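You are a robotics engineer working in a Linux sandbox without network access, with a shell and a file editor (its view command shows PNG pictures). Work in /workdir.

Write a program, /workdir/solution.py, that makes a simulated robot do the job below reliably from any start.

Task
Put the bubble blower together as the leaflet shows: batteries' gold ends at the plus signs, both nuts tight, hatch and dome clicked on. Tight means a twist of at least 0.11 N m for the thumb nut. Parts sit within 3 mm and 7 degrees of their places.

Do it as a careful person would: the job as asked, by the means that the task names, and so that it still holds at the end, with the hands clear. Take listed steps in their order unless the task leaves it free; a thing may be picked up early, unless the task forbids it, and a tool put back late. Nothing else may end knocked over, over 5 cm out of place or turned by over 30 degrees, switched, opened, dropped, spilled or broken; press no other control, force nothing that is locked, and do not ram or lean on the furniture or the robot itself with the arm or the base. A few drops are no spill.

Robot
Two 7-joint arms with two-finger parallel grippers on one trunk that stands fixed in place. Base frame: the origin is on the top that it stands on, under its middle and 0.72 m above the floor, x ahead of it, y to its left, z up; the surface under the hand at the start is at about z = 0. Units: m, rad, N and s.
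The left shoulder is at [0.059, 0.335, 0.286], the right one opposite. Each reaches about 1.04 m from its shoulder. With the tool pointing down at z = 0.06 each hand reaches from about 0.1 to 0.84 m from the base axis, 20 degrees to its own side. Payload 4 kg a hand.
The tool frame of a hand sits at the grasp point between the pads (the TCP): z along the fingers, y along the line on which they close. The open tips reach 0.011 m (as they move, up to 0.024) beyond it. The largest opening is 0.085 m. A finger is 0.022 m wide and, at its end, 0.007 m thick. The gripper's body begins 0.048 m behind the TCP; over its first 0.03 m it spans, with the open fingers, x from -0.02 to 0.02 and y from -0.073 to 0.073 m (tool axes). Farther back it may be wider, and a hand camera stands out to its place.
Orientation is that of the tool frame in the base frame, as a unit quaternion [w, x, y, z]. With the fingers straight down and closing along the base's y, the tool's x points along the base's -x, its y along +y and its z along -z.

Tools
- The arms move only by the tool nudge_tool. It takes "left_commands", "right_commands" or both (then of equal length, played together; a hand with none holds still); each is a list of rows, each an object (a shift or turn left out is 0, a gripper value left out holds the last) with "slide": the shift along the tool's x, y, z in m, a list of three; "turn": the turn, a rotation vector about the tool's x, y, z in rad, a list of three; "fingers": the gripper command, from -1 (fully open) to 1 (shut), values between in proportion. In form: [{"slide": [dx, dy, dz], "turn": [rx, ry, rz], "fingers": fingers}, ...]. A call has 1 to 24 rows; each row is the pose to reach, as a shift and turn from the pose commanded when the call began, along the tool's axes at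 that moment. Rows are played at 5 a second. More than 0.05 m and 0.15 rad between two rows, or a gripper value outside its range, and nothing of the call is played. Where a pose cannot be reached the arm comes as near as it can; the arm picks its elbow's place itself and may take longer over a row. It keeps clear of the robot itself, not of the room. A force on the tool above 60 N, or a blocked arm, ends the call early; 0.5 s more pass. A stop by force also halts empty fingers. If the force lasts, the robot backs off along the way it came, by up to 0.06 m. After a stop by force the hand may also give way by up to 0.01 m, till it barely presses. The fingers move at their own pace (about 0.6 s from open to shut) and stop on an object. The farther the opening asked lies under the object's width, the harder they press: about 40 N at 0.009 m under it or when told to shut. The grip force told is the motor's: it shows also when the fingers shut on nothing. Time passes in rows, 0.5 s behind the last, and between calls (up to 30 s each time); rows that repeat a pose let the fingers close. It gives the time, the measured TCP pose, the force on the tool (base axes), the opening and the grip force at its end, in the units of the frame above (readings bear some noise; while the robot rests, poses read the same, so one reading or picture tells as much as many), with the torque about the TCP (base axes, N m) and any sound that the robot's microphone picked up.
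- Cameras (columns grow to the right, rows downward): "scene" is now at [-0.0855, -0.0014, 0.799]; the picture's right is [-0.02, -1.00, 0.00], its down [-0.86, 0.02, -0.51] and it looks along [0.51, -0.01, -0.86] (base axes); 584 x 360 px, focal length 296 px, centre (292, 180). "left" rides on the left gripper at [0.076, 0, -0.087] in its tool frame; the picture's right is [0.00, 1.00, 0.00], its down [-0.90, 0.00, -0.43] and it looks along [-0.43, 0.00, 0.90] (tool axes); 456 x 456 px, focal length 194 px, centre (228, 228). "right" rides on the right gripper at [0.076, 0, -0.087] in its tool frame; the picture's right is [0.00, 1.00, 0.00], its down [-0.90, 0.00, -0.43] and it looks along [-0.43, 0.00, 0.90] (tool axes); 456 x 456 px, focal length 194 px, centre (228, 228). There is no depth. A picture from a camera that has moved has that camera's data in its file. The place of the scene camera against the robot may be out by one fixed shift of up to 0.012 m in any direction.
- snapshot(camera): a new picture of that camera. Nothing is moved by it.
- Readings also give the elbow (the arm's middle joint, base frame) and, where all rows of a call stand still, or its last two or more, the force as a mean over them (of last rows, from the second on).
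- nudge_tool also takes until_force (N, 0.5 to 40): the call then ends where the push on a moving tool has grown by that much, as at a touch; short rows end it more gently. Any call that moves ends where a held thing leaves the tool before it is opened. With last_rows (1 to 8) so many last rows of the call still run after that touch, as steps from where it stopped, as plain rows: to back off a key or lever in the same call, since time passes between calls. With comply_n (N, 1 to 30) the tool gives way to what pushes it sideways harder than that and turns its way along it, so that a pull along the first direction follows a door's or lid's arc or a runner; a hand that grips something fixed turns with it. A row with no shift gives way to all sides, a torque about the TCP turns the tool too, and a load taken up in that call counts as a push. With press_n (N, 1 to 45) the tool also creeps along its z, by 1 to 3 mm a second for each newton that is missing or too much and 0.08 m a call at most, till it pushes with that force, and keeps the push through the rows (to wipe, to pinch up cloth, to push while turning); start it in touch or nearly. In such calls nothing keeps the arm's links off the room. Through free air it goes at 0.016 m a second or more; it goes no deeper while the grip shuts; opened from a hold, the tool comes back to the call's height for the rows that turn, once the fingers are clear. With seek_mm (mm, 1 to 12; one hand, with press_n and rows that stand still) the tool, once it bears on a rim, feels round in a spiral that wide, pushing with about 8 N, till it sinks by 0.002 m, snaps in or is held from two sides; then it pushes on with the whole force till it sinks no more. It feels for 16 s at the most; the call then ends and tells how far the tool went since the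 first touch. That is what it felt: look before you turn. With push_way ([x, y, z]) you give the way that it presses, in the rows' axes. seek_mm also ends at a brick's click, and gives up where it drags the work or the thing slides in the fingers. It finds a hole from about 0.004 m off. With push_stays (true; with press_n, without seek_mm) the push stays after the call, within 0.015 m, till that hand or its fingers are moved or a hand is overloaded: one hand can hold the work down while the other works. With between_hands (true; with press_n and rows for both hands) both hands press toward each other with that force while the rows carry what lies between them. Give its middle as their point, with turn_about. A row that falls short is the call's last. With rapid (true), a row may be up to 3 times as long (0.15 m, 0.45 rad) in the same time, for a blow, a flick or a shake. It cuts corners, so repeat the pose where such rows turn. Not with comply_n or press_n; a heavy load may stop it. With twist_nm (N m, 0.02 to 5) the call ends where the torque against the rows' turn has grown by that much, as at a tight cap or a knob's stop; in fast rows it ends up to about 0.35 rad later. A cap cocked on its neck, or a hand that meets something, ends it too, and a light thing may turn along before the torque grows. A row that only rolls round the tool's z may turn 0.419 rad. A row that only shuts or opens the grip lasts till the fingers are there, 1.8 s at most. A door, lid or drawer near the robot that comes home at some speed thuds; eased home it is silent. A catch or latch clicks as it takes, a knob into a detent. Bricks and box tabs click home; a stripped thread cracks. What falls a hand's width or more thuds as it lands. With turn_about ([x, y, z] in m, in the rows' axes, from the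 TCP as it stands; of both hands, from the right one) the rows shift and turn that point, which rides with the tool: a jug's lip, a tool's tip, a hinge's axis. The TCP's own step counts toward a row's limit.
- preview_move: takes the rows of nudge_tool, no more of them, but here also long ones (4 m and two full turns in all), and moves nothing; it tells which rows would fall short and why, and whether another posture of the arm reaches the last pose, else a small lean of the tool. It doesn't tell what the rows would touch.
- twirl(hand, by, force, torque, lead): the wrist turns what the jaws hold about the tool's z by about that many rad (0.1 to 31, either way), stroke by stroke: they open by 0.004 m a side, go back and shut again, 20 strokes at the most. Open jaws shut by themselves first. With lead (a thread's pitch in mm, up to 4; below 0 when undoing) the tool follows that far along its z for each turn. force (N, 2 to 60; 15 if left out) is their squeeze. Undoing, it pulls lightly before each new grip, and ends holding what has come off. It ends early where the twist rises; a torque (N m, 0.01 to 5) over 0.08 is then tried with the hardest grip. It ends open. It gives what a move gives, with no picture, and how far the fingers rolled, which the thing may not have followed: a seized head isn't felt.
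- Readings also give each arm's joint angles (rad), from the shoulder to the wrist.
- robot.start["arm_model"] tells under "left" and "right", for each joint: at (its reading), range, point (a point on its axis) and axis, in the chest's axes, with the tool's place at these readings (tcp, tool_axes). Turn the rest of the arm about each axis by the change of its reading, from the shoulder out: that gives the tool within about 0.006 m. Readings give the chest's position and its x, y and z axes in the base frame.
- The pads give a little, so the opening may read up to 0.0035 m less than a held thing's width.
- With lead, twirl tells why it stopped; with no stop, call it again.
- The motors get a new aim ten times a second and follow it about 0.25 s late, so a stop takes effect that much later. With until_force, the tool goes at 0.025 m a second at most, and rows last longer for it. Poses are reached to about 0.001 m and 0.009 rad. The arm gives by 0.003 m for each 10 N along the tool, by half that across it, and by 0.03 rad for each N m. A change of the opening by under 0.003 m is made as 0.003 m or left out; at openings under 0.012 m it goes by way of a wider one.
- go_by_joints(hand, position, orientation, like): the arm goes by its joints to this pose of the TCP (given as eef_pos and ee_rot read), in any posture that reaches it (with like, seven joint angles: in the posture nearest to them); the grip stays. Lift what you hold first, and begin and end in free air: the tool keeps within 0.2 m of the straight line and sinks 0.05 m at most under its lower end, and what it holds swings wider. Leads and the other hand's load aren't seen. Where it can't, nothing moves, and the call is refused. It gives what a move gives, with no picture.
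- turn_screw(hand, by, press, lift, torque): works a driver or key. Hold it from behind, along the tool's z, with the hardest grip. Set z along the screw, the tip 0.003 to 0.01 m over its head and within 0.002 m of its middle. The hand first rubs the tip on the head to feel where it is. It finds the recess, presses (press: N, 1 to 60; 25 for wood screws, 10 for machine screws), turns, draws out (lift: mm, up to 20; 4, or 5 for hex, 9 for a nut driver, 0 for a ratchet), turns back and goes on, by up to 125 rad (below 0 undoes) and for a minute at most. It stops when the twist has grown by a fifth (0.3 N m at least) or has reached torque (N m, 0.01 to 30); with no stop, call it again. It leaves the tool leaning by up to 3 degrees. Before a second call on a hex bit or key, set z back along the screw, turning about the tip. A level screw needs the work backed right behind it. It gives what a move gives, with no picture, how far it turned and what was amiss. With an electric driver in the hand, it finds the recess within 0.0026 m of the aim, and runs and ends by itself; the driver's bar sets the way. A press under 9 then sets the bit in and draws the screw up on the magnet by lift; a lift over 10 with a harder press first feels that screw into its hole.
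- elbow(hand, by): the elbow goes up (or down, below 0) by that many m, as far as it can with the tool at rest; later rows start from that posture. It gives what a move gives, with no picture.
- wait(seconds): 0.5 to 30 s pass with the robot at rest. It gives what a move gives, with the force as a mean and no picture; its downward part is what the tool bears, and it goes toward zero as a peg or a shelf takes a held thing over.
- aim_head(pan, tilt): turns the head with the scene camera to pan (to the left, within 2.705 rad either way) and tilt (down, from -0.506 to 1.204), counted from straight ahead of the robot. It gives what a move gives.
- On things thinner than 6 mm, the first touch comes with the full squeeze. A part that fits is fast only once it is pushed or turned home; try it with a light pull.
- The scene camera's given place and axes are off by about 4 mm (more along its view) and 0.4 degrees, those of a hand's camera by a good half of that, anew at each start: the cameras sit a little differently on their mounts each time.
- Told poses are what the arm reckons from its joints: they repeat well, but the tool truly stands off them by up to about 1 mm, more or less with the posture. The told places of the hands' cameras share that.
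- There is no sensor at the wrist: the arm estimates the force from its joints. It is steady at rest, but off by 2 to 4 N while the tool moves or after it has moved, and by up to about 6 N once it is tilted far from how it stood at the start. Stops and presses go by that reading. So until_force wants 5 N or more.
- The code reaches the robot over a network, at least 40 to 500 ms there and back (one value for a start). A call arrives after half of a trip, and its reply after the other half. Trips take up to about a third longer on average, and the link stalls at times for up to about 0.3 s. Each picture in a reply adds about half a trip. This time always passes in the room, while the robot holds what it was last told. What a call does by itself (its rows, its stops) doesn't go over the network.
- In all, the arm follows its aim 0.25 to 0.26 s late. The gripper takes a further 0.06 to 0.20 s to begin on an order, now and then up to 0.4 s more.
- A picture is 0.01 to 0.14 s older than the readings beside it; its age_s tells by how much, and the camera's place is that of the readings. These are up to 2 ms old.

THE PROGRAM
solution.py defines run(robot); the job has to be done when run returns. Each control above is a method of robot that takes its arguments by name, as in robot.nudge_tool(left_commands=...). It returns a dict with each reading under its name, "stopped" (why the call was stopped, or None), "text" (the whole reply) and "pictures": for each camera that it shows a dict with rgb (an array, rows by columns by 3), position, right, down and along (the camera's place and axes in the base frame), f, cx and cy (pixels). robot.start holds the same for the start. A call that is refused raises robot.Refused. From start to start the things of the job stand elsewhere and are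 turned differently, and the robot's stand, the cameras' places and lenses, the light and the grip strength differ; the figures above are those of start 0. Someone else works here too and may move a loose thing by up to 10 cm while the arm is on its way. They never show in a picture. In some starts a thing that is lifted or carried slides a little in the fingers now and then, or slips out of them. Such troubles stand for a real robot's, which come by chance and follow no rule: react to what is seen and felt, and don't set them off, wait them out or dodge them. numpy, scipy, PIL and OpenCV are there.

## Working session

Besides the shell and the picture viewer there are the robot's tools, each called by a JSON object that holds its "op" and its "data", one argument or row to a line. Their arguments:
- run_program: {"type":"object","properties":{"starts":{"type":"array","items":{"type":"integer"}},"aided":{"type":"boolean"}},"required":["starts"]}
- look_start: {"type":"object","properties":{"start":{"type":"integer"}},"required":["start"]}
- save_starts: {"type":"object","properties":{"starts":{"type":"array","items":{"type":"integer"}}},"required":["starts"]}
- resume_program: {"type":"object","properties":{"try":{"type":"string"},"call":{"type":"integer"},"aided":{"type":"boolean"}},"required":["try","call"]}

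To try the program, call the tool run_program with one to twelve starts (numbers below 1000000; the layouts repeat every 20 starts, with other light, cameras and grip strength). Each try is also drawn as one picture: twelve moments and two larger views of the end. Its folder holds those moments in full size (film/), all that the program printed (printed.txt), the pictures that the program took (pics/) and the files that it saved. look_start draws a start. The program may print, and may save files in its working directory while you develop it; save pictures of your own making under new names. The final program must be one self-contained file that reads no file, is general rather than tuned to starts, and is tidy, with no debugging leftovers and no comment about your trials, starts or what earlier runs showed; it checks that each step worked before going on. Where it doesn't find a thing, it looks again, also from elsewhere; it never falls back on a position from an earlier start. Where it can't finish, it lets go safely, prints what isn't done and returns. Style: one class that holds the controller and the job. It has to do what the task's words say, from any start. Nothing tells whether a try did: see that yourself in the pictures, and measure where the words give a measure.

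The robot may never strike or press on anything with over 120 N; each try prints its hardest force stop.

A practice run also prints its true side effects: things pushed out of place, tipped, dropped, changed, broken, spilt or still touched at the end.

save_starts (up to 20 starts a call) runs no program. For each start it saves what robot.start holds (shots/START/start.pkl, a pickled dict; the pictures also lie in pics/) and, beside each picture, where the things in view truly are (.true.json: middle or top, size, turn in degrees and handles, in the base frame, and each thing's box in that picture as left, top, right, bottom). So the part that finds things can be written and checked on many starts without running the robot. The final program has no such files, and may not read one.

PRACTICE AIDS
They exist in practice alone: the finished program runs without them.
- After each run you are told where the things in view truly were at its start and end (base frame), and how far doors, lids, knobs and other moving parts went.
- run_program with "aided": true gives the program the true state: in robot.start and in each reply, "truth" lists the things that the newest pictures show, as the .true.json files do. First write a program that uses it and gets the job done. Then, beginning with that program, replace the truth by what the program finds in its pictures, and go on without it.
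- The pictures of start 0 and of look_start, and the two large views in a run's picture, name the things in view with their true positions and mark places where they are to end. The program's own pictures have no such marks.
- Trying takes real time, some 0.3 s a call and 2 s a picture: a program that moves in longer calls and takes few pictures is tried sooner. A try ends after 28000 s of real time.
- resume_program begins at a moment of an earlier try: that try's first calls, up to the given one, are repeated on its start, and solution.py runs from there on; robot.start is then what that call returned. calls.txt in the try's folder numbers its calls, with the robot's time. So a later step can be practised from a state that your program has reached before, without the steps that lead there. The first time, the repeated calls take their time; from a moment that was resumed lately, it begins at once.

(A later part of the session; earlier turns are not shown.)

```bash
cd /workdir; cat dev/see.py dev/arm.py
```

```text
# ---------------------------------------------------------------- matching meshes to pictures

OPPONENT = np.array([[1 / 3, 1 / 3, 1 / 3], [0.9, -0.9, 0.0], [0.45, 0.45, -0.9]])


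def make_view(picture, mount):
    """A white-balanced picture with its camera's told and corrected pose (x right, y down, z along)."""
    rgb = picture["rgb"].astype(np.float32)
    sample = rgb[::4, ::4].reshape(-1, 3) + 1
    grey = sample[(sample.max(1) < 1.3 * sample.min(1)) & (sample.min(1) > 40) & (sample.max(1) < 250)]
    if len(grey) > 200:
        rgb = rgb / np.median(grey / grey.mean(1, keepdims=True), 0).astype(np.float32)
    tones = cv2.GaussianBlur(rgb @ OPPONENT.T.astype(np.float32), (0, 0), 0.6)
    told = frame([picture["right"], picture["down"], picture["along"]], picture["position"])
    return Bag(rgb=rgb, tones=tones, told=told, camera=told @ mount, f=picture["f"], size=np.array(rgb.shape[1::-1]),
               centre=np.array([picture["cx"], picture["cy"]]) - 0.5, screens=[])


def to_pixels(view, points):
    """Pixels of points that are given in the camera's frame."""
    return view.centre + view.f * points[..., :2] / np.maximum(points[..., 2:], 1e-4)


def project(view, points):
    return to_pixels(view, apply(inverse(view.camera), points))


def cast(view, pixels, height):
    """Where the rays through pixels meet a level plane."""
    pixels = np.asarray(pixels, float)
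    rays = np.concatenate([(pixels - view.centre) / view.f, np.ones(pixels.shape[:-1] + (1,))], -1)
    rays = rays @ view.camera[:3, :3].T
    return view.camera[:3, 3] + rays * ((height - view.camera[2, 3]) / np.minimum(rays[..., 2:], -1e-3))


def look_up(image, pixels):
    pixels = pixels.astype(np.float32)
    return cv2.remap(image, pixels[..., 0], pixels[..., 1], cv2.INTER_LINEAR, borderMode=cv2.BORDER_REPLICATE)


def clipped(polygon, near=0.01):
    """The part of a polygon (camera's frame) that lies in front of the lens."""
    kept = []
    for a, b in zip(polygon, np.roll(polygon, -1, 0)):
        if a[2] >= near:
            kept.append(a)
        if (a[2] >= near) != (b[2] >= near):
            kept.append(a + (b - a) * (near - a[2]) / (b[2] - a[2]))
    return np.array(kept).reshape(-1, 3)


def render(view, things, zoom=2):
    """Face numbers and inverse depths of (mesh, pose) pairs, in a window round the first of them."""
    to_camera = inverse(view.camera)
    span = to_pixels(view, apply(to_camera @ things[0][1], things[0][0].corners))
    low = np.clip(np.floor(span.min(0)) - 3, 0, view.size - 1)
    size = ((np.clip(np.ceil(span.max(0)) + 4, low + 1, view.size) - low) * zoom).astype(int)
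    numbers = np.full(size[::-1], -1, np.int32)
    nearness = np.zeros(size[::-1], np.float32)
    across, down = [((low[k] + np.arange(size[k]) / zoom - view.centre[k]) / view.f).astype(np.float32) for k in (0, 1)]
    count = 0
    for mesh, pose in things:
        seen = to_camera @ pose
        corners, normals = apply(seen, mesh.corners), mesh.normals @ seen[:3, :3].T
        pixels = (to_pixels(view, corners) - low) * zoom
        offsets = (normals * corners[mesh.first]).sum(1)
        behind = corners[:, 2].min() < 0.01
        hidden = not behind and ((pixels.max(0) < 0).any() or (pixels.min(0) > size).any())
        for k in [] if hidden else np.flatnonzero(offsets < -1e-5):
            polygon = pixels[mesh.faces[k]]
            if behind:
                polygon = (to_pixels(view, clipped(corners[mesh.faces[k]])) - low) * zoom
                if len(polygon) < 3:
                    continue
            polygon = np.round(polygon * 16).astype(np.int32)
            x, y, w, h = cv2.boundingRect(polygon)
            x0, y0, x1, y1 = max(x >> 4, 0), max(y >> 4, 0), min((x + w >> 4) + 2, size[0]), min((y + h >> 4) + 2, size[1])
            if x0 >= x1 or y0 >= y1:
                continue
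            mask = cv2.fillPoly(np.zeros((y1 - y0, x1 - x0), np.uint8), [polygon - (x0 * 16, y0 * 16)], 1, shift=4)
            a, b, c = (normals[k] / offsets[k]).tolist()
            plane = np.minimum(a * across[x0:x1] + (b * down[y0:y1, None] + c),
                               1 / max(corners[mesh.faces[k], 2].min(), 0.01))
            front = (mask > 0) & (plane > nearness[y0:y1, x0:x1])
            nearness[y0:y1, x0:x1][front] = plane[front]
            numbers[y0:y1, x0:x1][front] = count + k
        count += len(mesh.faces)
    return Bag(numbers=numbers, nearness=nearness, low=low, zoom=zoom,
               paints=np.vstack([mesh.paints for mesh, _ in things] + [[0, 0, 0]]),
               normals=np.vstack([mesh.normals @ pose[:3, :3].T for mesh, pose in things] + [[0, 0, 0]]))


def edge_marks(view, mesh, pose, others=(), spacing=2.0):
    """Points on the mesh's visible edges, their directions, and the change of colour expected across them."""
    seen = inverse(view.camera) @ pose
    corners = apply(seen, mesh.corners)
    front = ((mesh.normals @ seen[:3, :3].T) * corners[mesh.first]).sum(1) < 0
    one, two = front[mesh.edges[:, 2]], front[mesh.edges[:, 3]]
    edges = mesh.edges[(one != two) | (one & mesh.sharp)]
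    ends = to_pixels(view, corners)[edges[:, :2]]
    lengths = np.minimum(np.linalg.norm(ends[:, 1] - ends[:, 0], axis=1), 600)
    counts = np.where(lengths > 0.8, np.maximum(1, np.round(lengths / spacing)), 0).astype(int)
    which = np.repeat(np.arange(len(edges)), counts)
    share = (np.arange(len(which)) - np.repeat(np.cumsum(counts) - counts, counts) + 0.5) / counts[which]
    ways = mesh.corners[edges[which, 1]] - mesh.corners[edges[which, 0]]
    marks = Bag(points=mesh.corners[edges[which, 0]] + share[:, None] * ways, ways=unit(ways),
                edges=edges[which, :2], share=share)
    local, pixels, normals = place_marks(view, marks, pose)
    drawing = render(view, [(mesh, pose), *others, *view.screens])

    def read(image, offset):
        spots = np.round((pixels + offset * normals - drawing.low) * drawing.zoom).astype(int)
        return image[np.clip(spots[:, 1], 0, image.shape[0] - 1), np.clip(spots[:, 0], 0, image.shape[1] - 1)]

    numbers = np.array([read(drawing.numbers, offset) for offset in (-0.8, 0.8, -2.0, 2.0)])
    depths = 1 / np.maximum([read(drawing.nearness, offset) for offset in (-0.8, 0.8, -2.0, 2.0)], 1e-3)
    left, right = numbers[:2]
    foreign = numbers >= len(mesh.faces)
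    keep = (local[:, 2] > 0.02) & ((pixels > 3) & (pixels < view.size - 4)).all(1)
    keep &= depths[:2].max(0) > local[:, 2] - 0.8 * MM
    keep &= ~(foreign & (depths < local[:, 2] - 5 * MM)).any(0)
    keep &= ((numbers >= 0) & ~foreign)[:2].any(0)
    alike = (drawing.paints[left] == drawing.paints[right]).all(1)
    keep &= ~(alike & ((drawing.normals[left] * drawing.normals[right]).sum(1) > 0.9)
              & (np.abs(depths[0] - depths[1]) < 3 * MM))
    change = (drawing.paints[right] - drawing.paints[left]) @ OPPONENT.T
    change[(left < 0) | (right < 0), 0] = 0
    marks.change = unit(change) * (np.linalg.norm(change, axis=1, keepdims=True) > 25)
    marks.worth = np.where(alike, 0.4, 1.0) * np.minimum(1, lengths[which] / spacing)
    return Bag(**{name: values[keep] for name, values in vars(marks).items()})


def place_marks(view, marks, pose):
    """The marks in the camera's frame, their pixels, and their edges' normals in the picture."""
    seen = inverse(view.camera) @ pose
    local = apply(seen, marks.points)
    pixels = to_pixels(view, local)
    along = unit(to_pixels(view, local + 1e-4 * marks.ways @ seen[:3, :3].T) - pixels)
    return local, pixels, np.column_stack([along[:, 1], -along[:, 0]])


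def edge_profiles(view, marks, pixels, normals, reach):
    """How strong a fitting edge is at half-pixel steps across each mark."""
    offsets = np.arange(-2 * reach - 2, 2 * reach + 3) / 2
    spots = pixels[:, None] + offsets[:, None] * normals[:, None]
    aside = 0.7 * normals[:, None, ::-1] * [1, -1]
    tones = (look_up(view.tones, spots + aside) + look_up(view.tones, spots - aside)) / 2
    slopes = (tones[:, 2:] - tones[:, :-2]) / (tones[:, :, 0].mean(1) + 15)[:, None, None]
    sizes = np.linalg.norm(slopes, axis=2)
    agreement = (slopes * marks.change[:, None]).sum(2) / (sizes + 1e-6)
    return offsets[1:-1], sizes * np.where(marks.change.any(1)[:, None], np.clip(0.4 + 1.5 * agreement, 0, 1), 1)


def edge_peaks(view, marks, pose, reach):
    """Candidate edges across each mark, and how the marks move with a step of the pose."""
    local, pixels, normals = place_marks(view, marks, pose)
    offsets, strength = edge_profiles(view, marks, pixels, normals, reach)
    before, at, after = strength[:, :-2], strength[:, 1:-1], strength[:, 2:]
    places = offsets[1:-1] + 0.25 * np.clip((after - before) / np.maximum(2 * at - before - after, 1e-6), -1, 1)
    weights = ((at > before) & (at >= after)) * at ** 2 / (at ** 2 + 0.06 ** 2)
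    pull = np.column_stack([normals, -(normals * local[:, :2]).sum(1) / local[:, 2]]) * (view.f / local[:, 2:])
    own_pull = pull @ (inverse(view.camera) @ pose)[:3, :3]
    return Bag(places=places, weights=weights, worth=marks.worth, pull=own_pull,
               by_pose=np.hstack([own_pull, np.cross(marks.points, own_pull)]),
               by_camera=-np.hstack([pull, np.cross(local, pull)]))


def soft_match(peaks, moved, blur):
    """Each mark's weighted offset to the edges near it once it has moved, and the trust in that."""
    weights = peaks.weights * np.exp(-0.5 * ((peaks.places - moved[:, None]) / blur) ** 2)
    total = weights.sum(1)
    return (weights * peaks.places).sum(1) / (total + 1e-9), peaks.worth * total / (total + 0.15)


def solve_step(blocks, stiffness, error, blurs):
    """The step that lays marks on edges. Blocks are (peaks, Jacobian); a prior pulls the error to zero."""
    step = np.zeros(len(error))
    for blur in blurs:
        matrix, vector = stiffness.copy(), -stiffness @ error
        for peaks, jacobian in blocks:
            offsets, trust = soft_match(peaks, jacobian @ step, blur)
            weighted = jacobian.T * (trust / max(blur, 1.5) ** 2)
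            matrix += weighted @ jacobian
            vector += weighted @ offsets
        step = np.linalg.solve(matrix, vector)
    return step


COARSE = ((8, (4.0, 3.0, 2.0)), (4, (1.6, 1.1, 0.8)), (2, (0.7, 0.6)))
FINE = COARSE[1:]


def spread(across, up, tilt, yaw):
    """How far a pose may be off: across and up in mm, tilt and yaw in degrees."""
    return np.array([across * MM, across * MM, up * MM, tilt * DEG, tilt * DEG, yaw * DEG])


def share_matched(blocks, step):
    """The share of the marks that lie on an edge after the step."""
    matched = sum(soft_match(peaks, jacobian @ step, 0.6)[1].sum() for peaks, jacobian in blocks)
    return matched / (sum(peaks.worth.sum() for peaks, _ in blocks) + 2)


def fit(views, mesh, guess, sigmas, others=(), rounds=FINE):
    """The pose near the guess at which the mesh's edges lie on those in the views, and the share that does."""
    pose = guess
    for reach, blurs in rounds:
        found = [(view, edge_marks(view, mesh, pose, others)) for view in views]
        found = [edge_peaks(view, marks, pose, reach) for view, marks in found if len(marks.worth) > 8]
        blocks = [(peaks, peaks.by_pose) for peaks in found]
        step = solve_step(blocks, np.diag(sigmas ** -2), step_of(inverse(guess) @ pose), blurs)
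        pose = pose @ stepped(step)
    return pose, share_matched(blocks, step)


def fit_mount(views, mesh, guess, sigmas, others):
    """Like fit, but also finds how the camera sits off its told place. Gives the pose, that offset and the share."""
    pose, mount = guess, np.zeros(6)
    stiffness = np.diag(np.r_[sigmas, spread(2.5, 2.5, 0.3, 0.3)] ** -2)
    for reach, blurs in COARSE[:1] * 2 + FINE:
        blocks = []
        for view in views:
            view.camera = view.told @ stepped(mount)
            marks = edge_marks(view, mesh, pose, others)
            if len(marks.worth) > 8:
                peaks = edge_peaks(view, marks, pose, reach)
                blocks.append((peaks, np.hstack([peaks.by_pose, peaks.by_camera])))
        step = solve_step(blocks, stiffness, np.r_[step_of(inverse(guess) @ pose), mount], blurs)
        pose, mount = pose @ stepped(step[:6]), mount + step[6:]
    for view in views:
        view.camera = view.told @ stepped(mount)
    return pose, stepped(mount), share_matched(blocks, step)


def apart(view, mesh, one, other):
    """How many pixels the mesh's corners lie apart between two poses."""
    gaps = project(view, apply(one, mesh.corners)) - project(view, apply(other, mesh.corners))
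    return math.sqrt((gaps ** 2).sum(1).mean())


# ---------------------------------------------------------------- the arms and their grippers

HANDS = ("left", "right")
DOWN = np.diag([-1.0, 1.0, -1.0, 1.0])
WIDEST = 0.085


def read_arm(model, chest):
    return Bag(rest=np.array(model["at"]), limits=np.array(model["range"]), points=apply(chest, model["point"]),
               axes=unit(np.array(model["axis"]) @ chest[:3, :3].T),
               tool=chest @ frame(model["tool_axes"], model["tcp"]))


def forward(arm, joints):
    """The tool's pose, and a point and the direction of each joint's axis."""
    pose, points, axes = np.eye(4), [], []
    for point, axis, angle in zip(arm.points, arm.axes, joints - arm.rest):
        points.append(pose[:3, :3] @ point + pose[:3, 3])
        axes.append(pose[:3, :3] @ axis)
        turn = spin(*(axis * angle))
        turn[:3, 3] = point - turn[:3, :3] @ point
        pose = pose @ turn
    return pose @ arm.tool, np.array(points), np.array(axes)


def follow(arm, joints, target, rounds=12):
    """The nearest joint angles that bring the tool to the target, and whether they do."""
    for _ in range(rounds):
        pose, points, axes = forward(arm, joints)
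        error = np.r_[target[:3, 3] - pose[:3, 3], 0.3 * cv2.Rodrigues(target[:3, :3] @ pose[:3, :3].T)[0].ravel()]
        if np.linalg.norm(error) < MM:
            return joints, True
        jacobian = np.vstack([np.cross(axes, pose[:3, 3] - points).T, 0.3 * axes.T])
        step = jacobian.T @ np.linalg.solve(jacobian @ jacobian.T + 2e-4 * np.eye(6), error)
        joints = joints + step * min(1, 0.5 / np.abs(step).max())
    return joints, False


def slack(arm, joints):
    """How far the joints are from their limits, and the elbow from being straight (rad)."""
    return min((joints - arm.limits[:, 0]).min(), (arm.limits[:, 1] - joints).min(), joints[3] - 0.2)


def posture(arm, target):
    """The elbow-up joint angles for a pose of the tool, and their slack (below zero if out of reach)."""
    wrist = apply(target @ inverse(arm.tool), arm.points[5]) - arm.points[1]
    if np.linalg.norm(wrist) > np.linalg.norm(np.diff(arm.points[[1, 3, 5]], axis=0), axis=1).sum():
        return arm.rest, -1.0
    joints = np.array([0, 0.5, 0, 1.6, 0, 1.0, 0])
    joints[0] = math.atan2(wrist[1], wrist[0]) * arm.axes[0, 2]
    pose, _, axes = forward(arm, joints)
    joints[6] = swing_and_roll(pose, target)[1] * np.sign(axes[6] @ pose[:3, 2])
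    joints, reached = follow(arm, joints, target)
    joints[6] = wrap(joints[6])
    return joints, slack(arm, joints) if reached else -1.0


def swing_and_roll(start, end):
    """The turn from one pose to another, as a swing of the tool's z and a roll about it."""
    axis = np.cross(start[:3, 2], end[:3, 2])
    swing = unit(axis) * math.atan2(np.linalg.norm(axis), start[:3, 2] @ end[:3, 2])
    return swing, yaw_of(inverse(spin(*swing) @ start) @ end)


def line(start, end, step=0.045, laps=0):
    """Evenly spaced poses from start to end. Laps add whole turns to the roll."""
    swing, roll = swing_and_roll(start, end)
    roll += 2 * math.pi * laps
    way = end[:3, 3] - start[:3, 3]
    count = math.ceil(max(np.linalg.norm(way) / step, math.hypot(np.linalg.norm(swing), roll) / 0.135, 1))
    poses = []
    for share in np.arange(1, count + 1) / count:
        poses.append(spin(*(share * swing)) @ start @ spin(z=share * roll))
        poses[-1][:3, 3] = start[:3, 3] + share * way
    return poses


def tip_of(width):
    """How far the fingertips reach beyond the TCP at an opening."""
    return math.sqrt(0.0575 ** 2 - (width / 2 - 0.0057) ** 2) - 0.033


def gripper_boxes(width):
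    """Boxes (low and high corner, tool's frame) round one half of the hand; the other half mirrors them."""
    half, tip = width / 2 / MM, tip_of(width) / MM
    return MM * np.array([
        [(-11, half, tip - 38), (11, half + 8, tip)], [(-7.5, half, tip - 38), (7.5, half + 13.5, tip - 6)],
        [(-15, half - 1, tip - 60), (15, half + 18, tip - 36)], [(-15, half, -50), (15, half + 36, tip - 42)],
        [(-20, 0, -100), (20, 73, -48)], [(-54, 0, -125), (40, 40, -82)], [(40, 0, -130), (102, 18, -82)],
        [(-46, 0, -172), (88, 52, -125)], [(-48, 0, -360), (48, 48, -172)]])


def box_distance(boxes, points):
    """The least distance from the points to the boxes (0.03 at most), below zero if one lies inside."""
    near = points[((points > boxes[:, 0].min(0) - 0.03) & (points < boxes[:, 1].max(0) + 0.03)).all(1), None]
    beyond = np.maximum(boxes[:, 0] - near, near - boxes[:, 1])
    return (np.linalg.norm(np.maximum(beyond, 0), axis=2) + np.minimum(beyond.max(2), 0)).min(initial=0.03)


def clearance(tool, width, points):
    local = apply(inverse(tool), points)
    local[:, 1] = np.abs(local[:, 1])
    boxes = gripper_boxes(width)
    return min(box_distance(boxes[:2], local), box_distance(boxes[2:5], local), box_distance(boxes[5:], local))


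def lowest(tool, width):
    """The height of the hand's lowest point."""
    boxes = gripper_boxes(width)
    up = tool[2, :3] * [1, -np.sign(tool[2, 1]), 1]
    return tool[2, 3] + (boxes * up).min(1).sum(1).min()


def tube(start, end, radius):
    """Points on a cylinder round a line."""
    length = np.linalg.norm(end - start)
    axes = np.linalg.svd((end - start)[None])[2]
    middles = np.linspace(start, end, 2 + int(length / 0.025))
    return (middles[:, None] + ring(radius, 14) @ axes[1:]).reshape(-1, 3)


def gripper_mesh(width):
    """What the fingers and their links hide from the hand's own camera."""
    half, tip = width / 2 / MM, tip_of(width) / MM
    links = np.array([(half - 0.5, tip - 38), (8, -70), (8, -100), (75, -100), (75, -60), (half + 34, tip - 41),
                      (half + 14, tip - 37)])
    pad = np.array([(-11, -38), (11, -38), (11, -2), (9, 0), (-9, 0), (-11, -2)]) + [0, tip]
    solids = [block(30, 84, -100, -48, BLACK)]
    for side in (np.eye(4), spin(z=math.pi)):
        solids += [prism(pad, -half - 7.2, -half, SLATE, side @ spin(x=math.pi / 2)),
                   prism(rect(14, 6, 0, half + 10.2), tip - 38, tip - 6, BLACK, side),
                   prism(links, -14, 14, BLACK, side @ frame([(0, 1, 0), (0, 0, 1), (1, 0, 0)], (0, 0, 0)))]
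    return build(solids)
```

```bash
cd /workdir; cat dev/job.py
```

```text
# ---------------------------------------------------------------- the job

MAT_TOP = 0.006
MAT = np.array([[0.09, -0.19], [0.95, 0.135]])
BENCH = np.array([[0.03, -0.22], [1.0, 0.36]])
SWEEPS = [[(0.82, 0.10, 15, 30), (0.82, -0.08, 15, 35), (0.54, -0.13, 90, 0), (0.54, 0.02, 90, 0), (0.54, 0.18, 90, 0),
           (0.24, 0.20, 90, 0), (0.24, 0.04, 90, 0), (0.24, -0.12, 90, 0)]]


def upright(yaw, tilt=0.0):
    """The tool pointing down with its camera looking along yaw, and leaning that way by tilt."""
    return spin(z=yaw) @ spin(y=-tilt) @ DOWN


def raised(pose, by):
    return shift(z=by) @ pose


def middle_of(thing):
    return apply(thing.pose, thing.mesh.middle)


class Assembler:
    """Finds the parts of the bubble blower and puts them together as the leaflet shows."""

    def __init__(self, robot):
        self.robot = robot
        chest = frame(robot.start["chest axes"], robot.start["chest position"])
        self.arms = {hand: read_arm(robot.start["arm_model"][hand], chest) for hand in HANDS}
        self.shapes = catalogue()
        self.things, self.body, self.load, self.hand = [], None, None, None
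        self.tools, self.mounts, self.eyes = {}, {}, {hand: [] for hand in HANDS}
        self.note(robot.start)

    # ------------------------------------------------------------ moving

    def note(self, reply):
        self.state = reply
        for hand in HANDS:
            w, x, y, z = reply[hand + "_ee_rot"]
            self.tools[hand] = frame(Rotation.from_quat([x, y, z, w]).as_matrix().T, reply[hand + "_eef_pos"])
        self.carry()

    def carry(self):
        if self.load:
            self.load.thing.pose = self.tool @ self.load.pose

    @property
    def tool(self):
        return self.tools[self.hand]

    @property
    def width(self):
        return self.state[self.hand + "_width"]

    def joints(self, hand):
        return np.array(self.state[hand + "_joint angles"])

    def play(self, poses, width=None, **options):
        """Plays poses of the working hand as rows. Tells whether all of them ran."""
        fingers = {} if width is None else {"fingers": float(np.clip(1 - 2 * width / WIDEST, -1, 1))}
        for batch in np.array_split(poses, math.ceil(len(poses) / 24)):
            steps = [step_of(inverse(self.tool) @ pose).tolist() for pose in batch]
            rows = [{"slide": step[:3], "turn": step[3:], **fingers} for step in steps]
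            self.note(self.robot.nudge_tool(**{self.hand + "_commands": rows}, **options))
            if self.state["stopped"]:
                self.log("stopped", self.state["stopped"])  # dev
                return False
        return True

    def glide(self, target, step=0.02, **options):
        return self.play(line(self.tool, target, step), **options)

    def set_fingers(self, width):
        self.play([self.tool], width)

    def obstacles(self, hand, without=None):
        """Points on the things, and on widened hulls of the trunk, the arms' feet, the other arm and the leaflet."""
        skipped = (without, self.load and self.load.thing)
        clouds = [apply(thing.pose, thing.mesh.cloud) for thing in self.things
                  if not any(thing is other for other in skipped)]
        clouds += [tube(np.zeros(3), np.array([0, 0, 0.08]), 0.06), tube(np.zeros(3), np.array([0, 0, 0.8]), 0.045)]
        for name, arm in self.arms.items():
            tool, points, _ = forward(arm, self.joints(name))
            chain = [points[0] * [1, 1, 0], points[1]]
            if name != hand:
                chain += [points[3], points[5], tool[:3, 3]] if name != self.hand else [points[1] + [0, 0, 0.4]]
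            clouds += [tube(a, b, 0.07) for a, b in zip(chain, chain[1:])]
        along, up = np.meshgrid(np.arange(0.3, 0.77, 0.015), np.arange(0, 0.29, 0.015))
        return np.vstack(clouds + [np.column_stack([along.ravel(), -0.205 - 0.5 * up.ravel(), up.ravel()])])

    def room_at(self, tool, width, points):
        """The clearance of the working hand and of what it holds."""
        room = clearance(tool, width, points)
        if self.load:
            local = apply(inverse(tool @ self.load.pose), points)
            room = min(room, box_distance(self.load.thing.mesh.box[None], local))
        return room

    def foot_at(self, tool, width):
        """The height of the lowest point of the working hand or of what it holds."""
        foot = lowest(tool, width)
        return min(foot, apply(tool @ self.load.pose, self.load.thing.mesh.corners)[:, 2].min()) if self.load else foot

    def runs(self, poses):
        """Whether the working arm can follow these poses from where it stands."""
        arm, joints = self.arms[self.hand], self.joints(self.hand)
        needed = min(0.03, slack(arm, joints) - 0.02)
        for pose in poses:
            joints, reached = follow(arm, joints, pose)
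            if not reached or slack(arm, joints) < needed:
                return False
        return True

    def route(self, target, width):
        """Legs up, across and down that keep the hand and its load clear of everything, or None."""
        points, start = self.obstacles(self.hand), self.tool
        widths = {round(self.width, 3), round(width, 3)}
        step = 0.03 if self.load else 0.048
        long_way = -1 if swing_and_roll(start, target)[1] > 0 else 1
        centre = np.array([0.4, 0.4 * self.arms[self.hand].points[0, 1]])
        for detour, level in itertools.product((False, True), (0.044, 0.052, 0.062, 0.075, 0.1, 0.15)):
            first, last = [raised(pose, max(0, level - self.foot_at(pose, width))) for pose in (start, target)]
            ends = [first.copy(), last.copy()]
            for pose in ends if detour else []:
                pose[:3, 3] = *centre, max(first[2, 3], last[2, 3])
            for laps in (0, long_way):
                across = line(*ends, step, laps)
                if detour:
                    across = line(first, ends[0], step) + across + line(ends[1], last, step)
                probes = [pose for a, b in zip([first] + across, across) for pose in line(a, b, 0.016)]
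                legs = [line(start, first, 0.02) if first[2, 3] > start[2, 3] + 2 * MM else [], across,
                        line(last, target, 0.02) if last[2, 3] > target[2, 3] + 2 * MM else []]
                if self.runs(sum(legs, [])) and all(self.room_at(pose, opening, points) > 7 * MM
                                                    for pose in probes for opening in widths):
                    return legs
        return None

    def travel(self, target, width=None):
        """Takes the working hand to a pose, setting its fingers on the way. Tells whether it got there."""
        arm = self.arms[self.hand]
        drop = forward(arm, posture(arm, self.tool)[0])[1][3, 2] - self.state[self.hand + "_elbow"][2]
        legs = self.route(target, self.width if width is None else width)
        if drop > 0.09 or not legs:
            self.log("elbow", round(drop, 3), bool(legs))  # dev
            self.note(self.robot.elbow(hand=self.hand, by=0.3))
            legs = self.route(target, self.width if width is None else width)
        if not legs:
            self.log("no route", target[:3, 3].round(3))  # dev
            return False
        up, across, down = legs
        if up and not self.play(up):
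            return False
        if self.load and len(across) > 2:
            across = line(self.tool, across[0], 0.016) + across[1:-1] + line(across[-2], across[-1], 0.016)
        if self.play(across + (across[-1:] + down if down else []), width):
            miss = step_of(inverse(self.tool) @ target)
            return np.linalg.norm(miss[:3]) < 5 * MM and np.linalg.norm(miss[3:]) < 2 * DEG
        return False

    def park(self):
        side = np.sign(self.arms[self.hand].points[0, 1])
        for yaw in (40, 80, 120):
            if self.travel(shift(0.36, 0.45 * side, 0.4) @ upright(side * yaw * DEG), WIDEST):
                return
        raise RuntimeError(f"the {self.hand} hand cannot get out of the way")

    def use(self, hand):
        """Makes this the working hand, with the other one out of the way."""
        if hand != self.hand:
            self.hand = HANDS[1 - HANDS.index(hand)]
            self.park()
            self.hand = hand

    # ------------------------------------------------------------ looking

    def eye(self, hand):
        """The told pose of a hand's camera in its tool's frame."""
        return stepped(np.mean(self.eyes[hand], 0))

    def look(self):
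        """A view from the working hand. The camera's told place also gives the tool's pose more finely."""
        reply = self.robot.snapshot(camera=self.hand)
        view = make_view(reply["pictures"][self.hand], self.mounts.get(self.hand, np.eye(4)))
        if self.hand not in self.mounts:
            self.eyes[self.hand].append(step_of(inverse(self.tool) @ view.told))
        view.tool = self.tools[self.hand] = view.told @ inverse(self.eye(self.hand))
        view.screens = [(gripper_mesh(self.width), view.tool)]
        self.carry()
        self.seen(view, reply)  # dev
        return view

    def viewpoint(self, point, distance, yaw, tilt):
        """The tool's pose that puts a point in the free upper part of the picture."""
        pose, eye = upright(yaw, tilt), self.eye(self.hand)
        return shift(*(point - apply(pose @ eye, distance * unit(np.array([0, -0.35, 1]))))) @ pose

    def others(self, thing):
        """The things that may hide a thing or stand behind it."""
        reach = np.linalg.norm(thing.mesh.box[1] - thing.mesh.middle) + 0.03
        return [(other.mesh, other.pose) for other in self.things if other is not thing and np.linalg.norm(
            (middle_of(other) - middle_of(thing))[:2]) < reach + np.linalg.norm(other.mesh.box[1] - other.mesh.middle)]

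    def place_body(self, pose):
        moved = pose @ inverse(self.body.pose)
        for thing in self.things:
            if thing.fitted:
                thing.pose = moved @ thing.pose

    def calibrate(self):
        """Looks at the body from several sides to find how the working hand's camera sits on its mount."""
        body, views = self.body, []
        arm, point = self.arms[self.hand], middle_of(self.body)
        outward = math.atan2(*(point - arm.points[0])[1::-1])
        side = np.sign(arm.points[0, 1])
        for turn, tilt in ((35, 20), (110, 0), (200, -12)):
            target = self.viewpoint(point, 0.2, outward + side * turn * DEG, tilt * DEG)
            target = shift(*(0.05 * target[:3, 0] * [-1, -1, 0])) @ target
            for _ in range(6):
                if posture(arm, target)[1] < 0.1:
                    target = shift(*(0.025 * unit((arm.points[0] - point) * [1, 1, 0]))) @ target
            if self.travel(target, WIDEST):
                views.append(self.look())
        pose, mount, share = fit_mount(views, body.mesh, raised(body.pose, MAT_TOP - body.pose[2, 3]),
                                       spread(4, 0.3, 0.1, 2), self.others(body))
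        self.log("mount", self.hand, len(views), self.say(mount), round(share, 2))  # dev
        self.show("cal", views, body.mesh, pose, self.others(body))  # dev
        if len(views) < 2 or share < 0.4:
            return False
        self.mounts[self.hand] = mount
        self.place_body(pose)
        return True

    def survey(self):
        views = []
        for x, y, yaw, tilt in SWEEPS[0]:
            if self.travel(self.viewpoint(np.array([x, y, 0.0]), 0.26, yaw * DEG, tilt * DEG), WIDEST):
                views.append(self.look())
        self.discover(views)

    # ------------------------------------------------------------ choosing grips

    def holds(self, mesh, tilt):
        """Poses of the tool in a part's frame that grip it, leaning about the line on which the fingers close."""
        for way in mesh.grips:
            for yaw, height in itertools.product(way.yaws, way.heights):
                corner = -np.sign(tilt) * min(1, abs(tilt) / 0.5) * 7 * MM
                pose = upright(yaw, tilt) @ shift(x=corner, z=4 * MM - tip_of(way.width))
                pose = shift(way.x, way.y, height - lowest(pose, way.width)) @ pose
                yield Bag(pose=pose, width=way.width, cost=abs(tilt) / (12 * DEG) + 0.15 * (height - way.heights[0]) / MM)

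    def strain(self, hand, tool, width, points, needed):
        """How awkward a pose of the hand is, and its last joint's angle. None if it is out of reach or touches."""
        joints, free = posture(self.arms[hand], tool)
        if free < 0.08 or posture(self.arms[hand], raised(tool, 0.07))[1] < 0.04:
            return None
        room = clearance(tool, width, points)
        return Bag(cost=0.12 / free + 4 / (1 + room / MM), roll=joints[6]) if room >= needed else None

    def picks(self, thing, pose, hand, tilt):
        """The grips by which a hand can take the thing where it has this pose."""
        points = self.obstacles(hand, thing)
        for hold in self.holds(thing.mesh, tilt):
            for gap, extra in ((14 * MM, 0), (6 * MM, 1.5)):
                strain = self.strain(hand, pose @ hold.pose, hold.width + gap, points, 1.5 * MM)
                if strain:
                    cost = hold.cost + strain.cost + extra + 0.2 * abs(strain.roll - self.joints(hand)[6])
                    yield Bag(hand=hand, hold=hold.pose, width=hold.width, gap=gap, roll=strain.roll,
                              cost=cost + (2.0 if hand != self.hand else 0.0))
                    break

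    def direct(self, thing, pose, place, hand, tilt):
        """The cheapest way to take the thing from a pose straight into its place, or None."""
        best, mesh = None, thing.mesh
        points = self.obstacles(hand, thing)
        ends = {}
        for pick in sorted(self.picks(thing, pose, hand, tilt), key=lambda pick: pick.cost):
            for turn in range(mesh.seats):
                if best and pick.cost + 0.3 > best.cost:
                    return best
                goal = place @ spin(z=2 * math.pi * turn / mesh.seats)
                tool = raised(self.body.pose @ goal @ pick.hold, self.drop_of(mesh))
                key = (tool[:3] / [0.01, 0.01, 0.01, MM]).round().astype(int).tobytes(), pick.width
                if key not in ends:
                    ends[key] = self.strain(hand, tool, pick.width + 4 * MM, points, 0.6 * MM)
                if ends[key]:
                    facing = tool[:3, 0] @ unit(middle_of(self.body) - tool[:3, 3])
                    cost = pick.cost + ends[key].cost + 0.3 * abs(ends[key].roll - pick.roll) + 0.3 * (1 - facing)
                    if not best or cost < best.cost:
                        best = Bag(**{**vars(pick), "cost": cost, "goal": goal})
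        return best

    @staticmethod
    def drop_of(mesh):
        """How far above its seat a part is let go: between the batteries the fingers cannot go all the way."""
        return 4 * MM if mesh.name == "battery" else 0.0

    def plan(self, thing, place):
        """A grip for the thing: one that goes straight to its place if there is one, else one to bring it nearer."""
        hands = sorted(HANDS, key=lambda hand: hand != self.hand)
        tilts = [0] + [sign * tilt * DEG for tilt in (12, 24, 36) for sign in (1, -1)]
        for tilt in tilts if thing.mesh.name in ("battery", "cover") else tilts[:1]:
            ways = [way for way in (self.direct(thing, thing.pose, place, hand, tilt) for hand in hands) if way]
            if ways:
                return min(ways, key=lambda way: way.cost)
        picks = [pick for hand in hands for tilt in tilts for pick in self.picks(thing, thing.pose, hand, tilt)]
        return Bag(**vars(min(picks, key=lambda pick: pick.cost)), goal=None) if picks else None

    def free_spot(self, thing, place):
        """A pose on the mat at which the held thing can be put down and taken again with the tool upright."""
        points = self.obstacles(self.hand)
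        taken = cKDTree(points[points[:, 2] < 0.07, :2])
        mesh, here = thing.mesh, middle_of(thing)
        spots = [np.array([x, y]) for x in np.arange(0.22, 0.72, 0.02) for y in np.arange(-0.14, 0.1, 0.02)]
        spots.sort(key=lambda spot: np.linalg.norm(spot - here[:2]) + 1.2 * np.linalg.norm(spot - middle_of(self.body)[:2]))
        margin = 0.012 if mesh.name == "cover" else 0.035
        for spot, turn in itertools.product(spots, (0, 30, -30, 60, -60, 90, -90, 135, -135, 180)):
            pose = shift(*spot, MAT_TOP) @ spin(z=yaw_of(thing.pose) + turn * DEG) @ shift(*-mesh.middle[:2])
            flat = apply(pose, mesh.cloud)[:, :2]
            if (flat < MAT[0]).any() or (flat > MAT[1]).any() or taken.query(flat)[0].min() < margin:
                continue
            if self.strain(self.hand, pose @ inverse(self.load.pose), self.width + 14 * MM, points, 4 * MM) and any(
                    self.direct(thing, pose, place, hand, 0) for hand in HANDS):
                return pose
        return None

    # ------------------------------------------------------------ taking and placing

    def take(self, thing, way):
        """Looks closely at the thing and grips it. Tells whether the hand holds it."""
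        mesh, opening = thing.mesh, way.width + way.gap
        grasp = thing.pose @ way.hold
        back = -unit(grasp[:3, 0] * [1, 1, 0])
        for aside in (0.06, 0.03, 0.0):
            target = shift(*(aside * back + [0, 0, 0.05])) @ grasp
            if posture(self.arms[self.hand], target)[1] > 0.05 and self.travel(target, opening):
                break
        else:
            return False
        views = [self.look()]
        guess = thing.pose
        pose, share = fit(views, mesh, guess, spread(3, 1, 0.7, 5), self.others(thing), COARSE)
        self.show("look", views, mesh, pose, self.others(thing), share)  # dev
        if share < 0.45:
            thing.lost = True
            return False
        thing.pose = pose
        grasp = pose @ way.hold
        above = raised(grasp, apply(pose, mesh.corners)[:, 2].max() + 8 * MM - lowest(grasp, opening))
        if not self.glide(above, 0.03) or not self.glide(grasp, 0.005, until_force=12):
            self.glide(above)
            return False
        views.append(self.look())
        pose, share = fit(views, mesh, pose, spread(1, 0.7, 0.5, 2), self.others(thing))
        self.show("near", views[1:], mesh, pose, self.others(thing), share)  # dev
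        thing.pose = pose
        self.set_fingers(0.0)
        view = self.look()
        held = inverse(view.tool) @ pose
        centre = apply(held, [mesh.grips[0].x, mesh.grips[0].y, 0])
        guess = view.tool @ shift(y=-centre[1]) @ held
        pose, share = fit([view], mesh, guess, spread(0.8, 0.1, 0.3, 2), self.others(thing))
        self.show("held", [view], mesh, pose, self.others(thing), share)  # dev
        self.log("width", self.width, way.width, self.state[self.hand + "_grasp_force"], "in hand", self.say(inverse(view.tool) @ pose @ way.hold))  # dev
        if not -4 * MM < self.width - way.width < 1.5 * MM or share < 0.35:
            self.set_fingers(opening)
            self.glide(above)
            return False
        thing.pose = pose
        self.load = Bag(thing=thing, pose=inverse(view.tool) @ pose, width=self.width, opening=way.width + 4 * MM)
        return True

    def check_load(self, view):
        """Measures the held part anew. Tells whether it still sits in the fingers as it was taken."""
        thing = self.load.thing
        if abs(self.width - self.load.width) > 2.5 * MM:
            return False
        pose, share = fit([view], thing.mesh, thing.pose, spread(0.8, 0.1, 0.5, 2), self.others(thing))
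        moved = apart(view, thing.mesh, pose, thing.pose)
        self.show("load", [view], thing.mesh, pose, self.others(thing), share, round(moved, 2))  # dev
        if share < 0.35 or moved > 1.2:
            return False
        self.load.pose = inverse(view.tool) @ pose
        self.carry()
        return True

    def let_go(self, opening, rise):
        self.load = None
        self.set_fingers(opening)
        self.glide(raised(self.tool, rise), 0.012)

    def put_down(self, place):
        """Stands the held part on a free spot of the mat."""
        thing = self.load.thing
        spot = self.free_spot(thing, place)
        self.log("spot", spot is not None and self.say(spot))  # dev
        if spot is None or not self.travel(raised(spot, 10 * MM) @ inverse(self.load.pose)):
            raise RuntimeError(f"found no way to put the {thing.mesh.name} down")
        self.glide(raised(spot, -1 * MM) @ inverse(self.load.pose), 0.002, until_force=6)
        thing.pose = raised(thing.pose, MAT_TOP - thing.pose[2, 3])
        self.let_go(self.load.opening + 10 * MM, 0.04)

    def refit_body(self, views, sigmas, rounds):
        pose, share = fit(views, self.body.mesh, self.body.pose, sigmas, self.others(self.body), rounds)
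        self.show("body", views[-1:], self.body.mesh, pose, self.others(self.body), share, self.say(inverse(self.body.pose) @ pose))  # dev
        if share > 0.4:
            self.place_body(pose)
        return share > 0.4

    def overlook(self, goal):
        """A pose from which the body shows beside the held part."""
        thing, body = self.load.thing, self.body
        tool = raised(body.pose @ goal, max(0.056 - goal[2, 3], 0.024)) @ inverse(self.load.pose)
        back = -unit(tool[:3, 0] * [1, 1, 0])
        aside = np.cross(back, [0, 0, 1])
        options = [0.03 * back, 0 * back] if thing.mesh.name != "cover" else [
            far * back + side * aside + [0, 0, 0.03] for far in (0.14, 0.1, 0) for side in (0, 0.12, -0.12)]
        return [shift(*option) @ tool for option in options if posture(self.arms[self.hand], shift(*option) @ tool)[1] > 0.05]

    def insert(self, goal):
        """Brings the held part over its place and lowers it in. Tells whether it got to the bottom."""
        thing = self.load.thing
        mesh = thing.mesh
        if not any(self.travel(target) for target in self.overlook(goal)):
            return False
        views = [self.look()]
        if not self.check_load(views[0]) or not self.refit_body(views, spread(3, 1, 0.2, 1.5), COARSE):
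            return False

        def tool_at(height, offset=(0, 0)):
            return self.body.pose @ shift(*offset, height) @ goal @ inverse(self.load.pose)

        over = tool_at(0)
        over = raised(over, self.tool[2, 3] - over[2, 3])
        hover = tool_at(mesh.depth + 4 * MM)
        self.play(line(self.tool, over, 0.03) + [over] + line(over, hover, 0.012))
        for offset in ((0, 0), (0, 0), (0.7, 0), (-0.7, 0), (0, 0.7), (0, -0.7)):
            views.append(self.look())
            if not self.check_load(views[-1]):
                return False
            self.refit_body(views, spread(1, 0.5, 0.15, 0.5), FINE)
            offset = np.array(offset) * MM
            bottom = self.drop_of(mesh)
            entry = tool_at(mesh.depth + 2 * MM, offset)
            self.play([entry] + line(entry, tool_at(bottom - (0 if bottom else 2 * MM), offset), 0.002), until_force=7)
            gap = (inverse(self.body.pose @ goal) @ thing.pose)[2, 3] - bottom
            self.log("insert", offset, self.say(inverse(self.body.pose @ goal) @ thing.pose), self.state[self.hand + "_contact_force"])  # dev
            if mesh.name == "nut":
                return self.tighten()
            if mesh.name in ("dome", "hatch"):
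                return self.click(goal)
            if gap < 1.2 * MM:
                return True
            self.glide(tool_at(mesh.depth + 4 * MM), 0.005)
            views = []
        return False

    def tighten(self):
        for _ in range(4):
            self.note(self.robot.twirl(hand=self.hand, by=6.3, force=15, torque=0.15, lead=2.0))
            self.log("twirl", self.state["text"], self.truth("nut"))  # dev
        return True

    def click(self, goal):
        self.glide(raised(self.tool, -14 * MM), 0.001, until_force=25)
        self.log("click", self.state["text"], self.truth(self.load.thing.mesh.name))  # dev
        return True

    def install(self, name, place):
        """Puts one part of this kind into its place."""
        for _ in range(6):
            loose = [thing for thing in self.things if thing.mesh.name == name and not thing.fitted and not thing.lost]
            if not loose:
                self.things = [thing for thing in self.things if not thing.lost]
                self.survey()
                continue
            thing = min(loose, key=lambda thing: np.linalg.norm(middle_of(thing) - middle_of(self.body)))
            way = self.plan(thing, place)
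            self.log("==", name, way and (way.hand, round(way.cost, 1), way.goal is not None, self.say(thing.pose @ way.hold)))  # dev
            if not way:
                break
            self.use(way.hand)
            if way.hand not in self.mounts and not self.calibrate():
                raise RuntimeError("the body does not show clearly")
            if not self.take(thing, way):
                continue
            if way.goal is None or not self.insert(way.goal):
                if self.width < self.load.width - 5 * MM:
                    self.load, thing.lost = None, True
                else:
                    self.put_down(place)
                continue
            self.let_go(self.load.opening, 0.045)
            view = self.look()
            self.refit_body([view], spread(1.5, 0.5, 0.15, 1), FINE)
            thing.pose, share = fit([view], thing.mesh, self.body.pose @ way.goal, spread(0.7, 1.5, 1.5, 3), self.others(thing))
            self.show("seated", [view], thing.mesh, thing.pose, self.others(thing), share, self.say(inverse(self.body.pose @ way.goal) @ thing.pose), self.truth(name))  # dev
            thing.fitted = True
            return
        raise RuntimeError(f"the {name} is not in its place")

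    def work(self):
        self.use("left")
        self.look()
        self.survey()
        if not self.calibrate():
            raise RuntimeError("the body does not show clearly")
        for name, place in LEAFLET:
            self.install(name, place)
        self.park()
```

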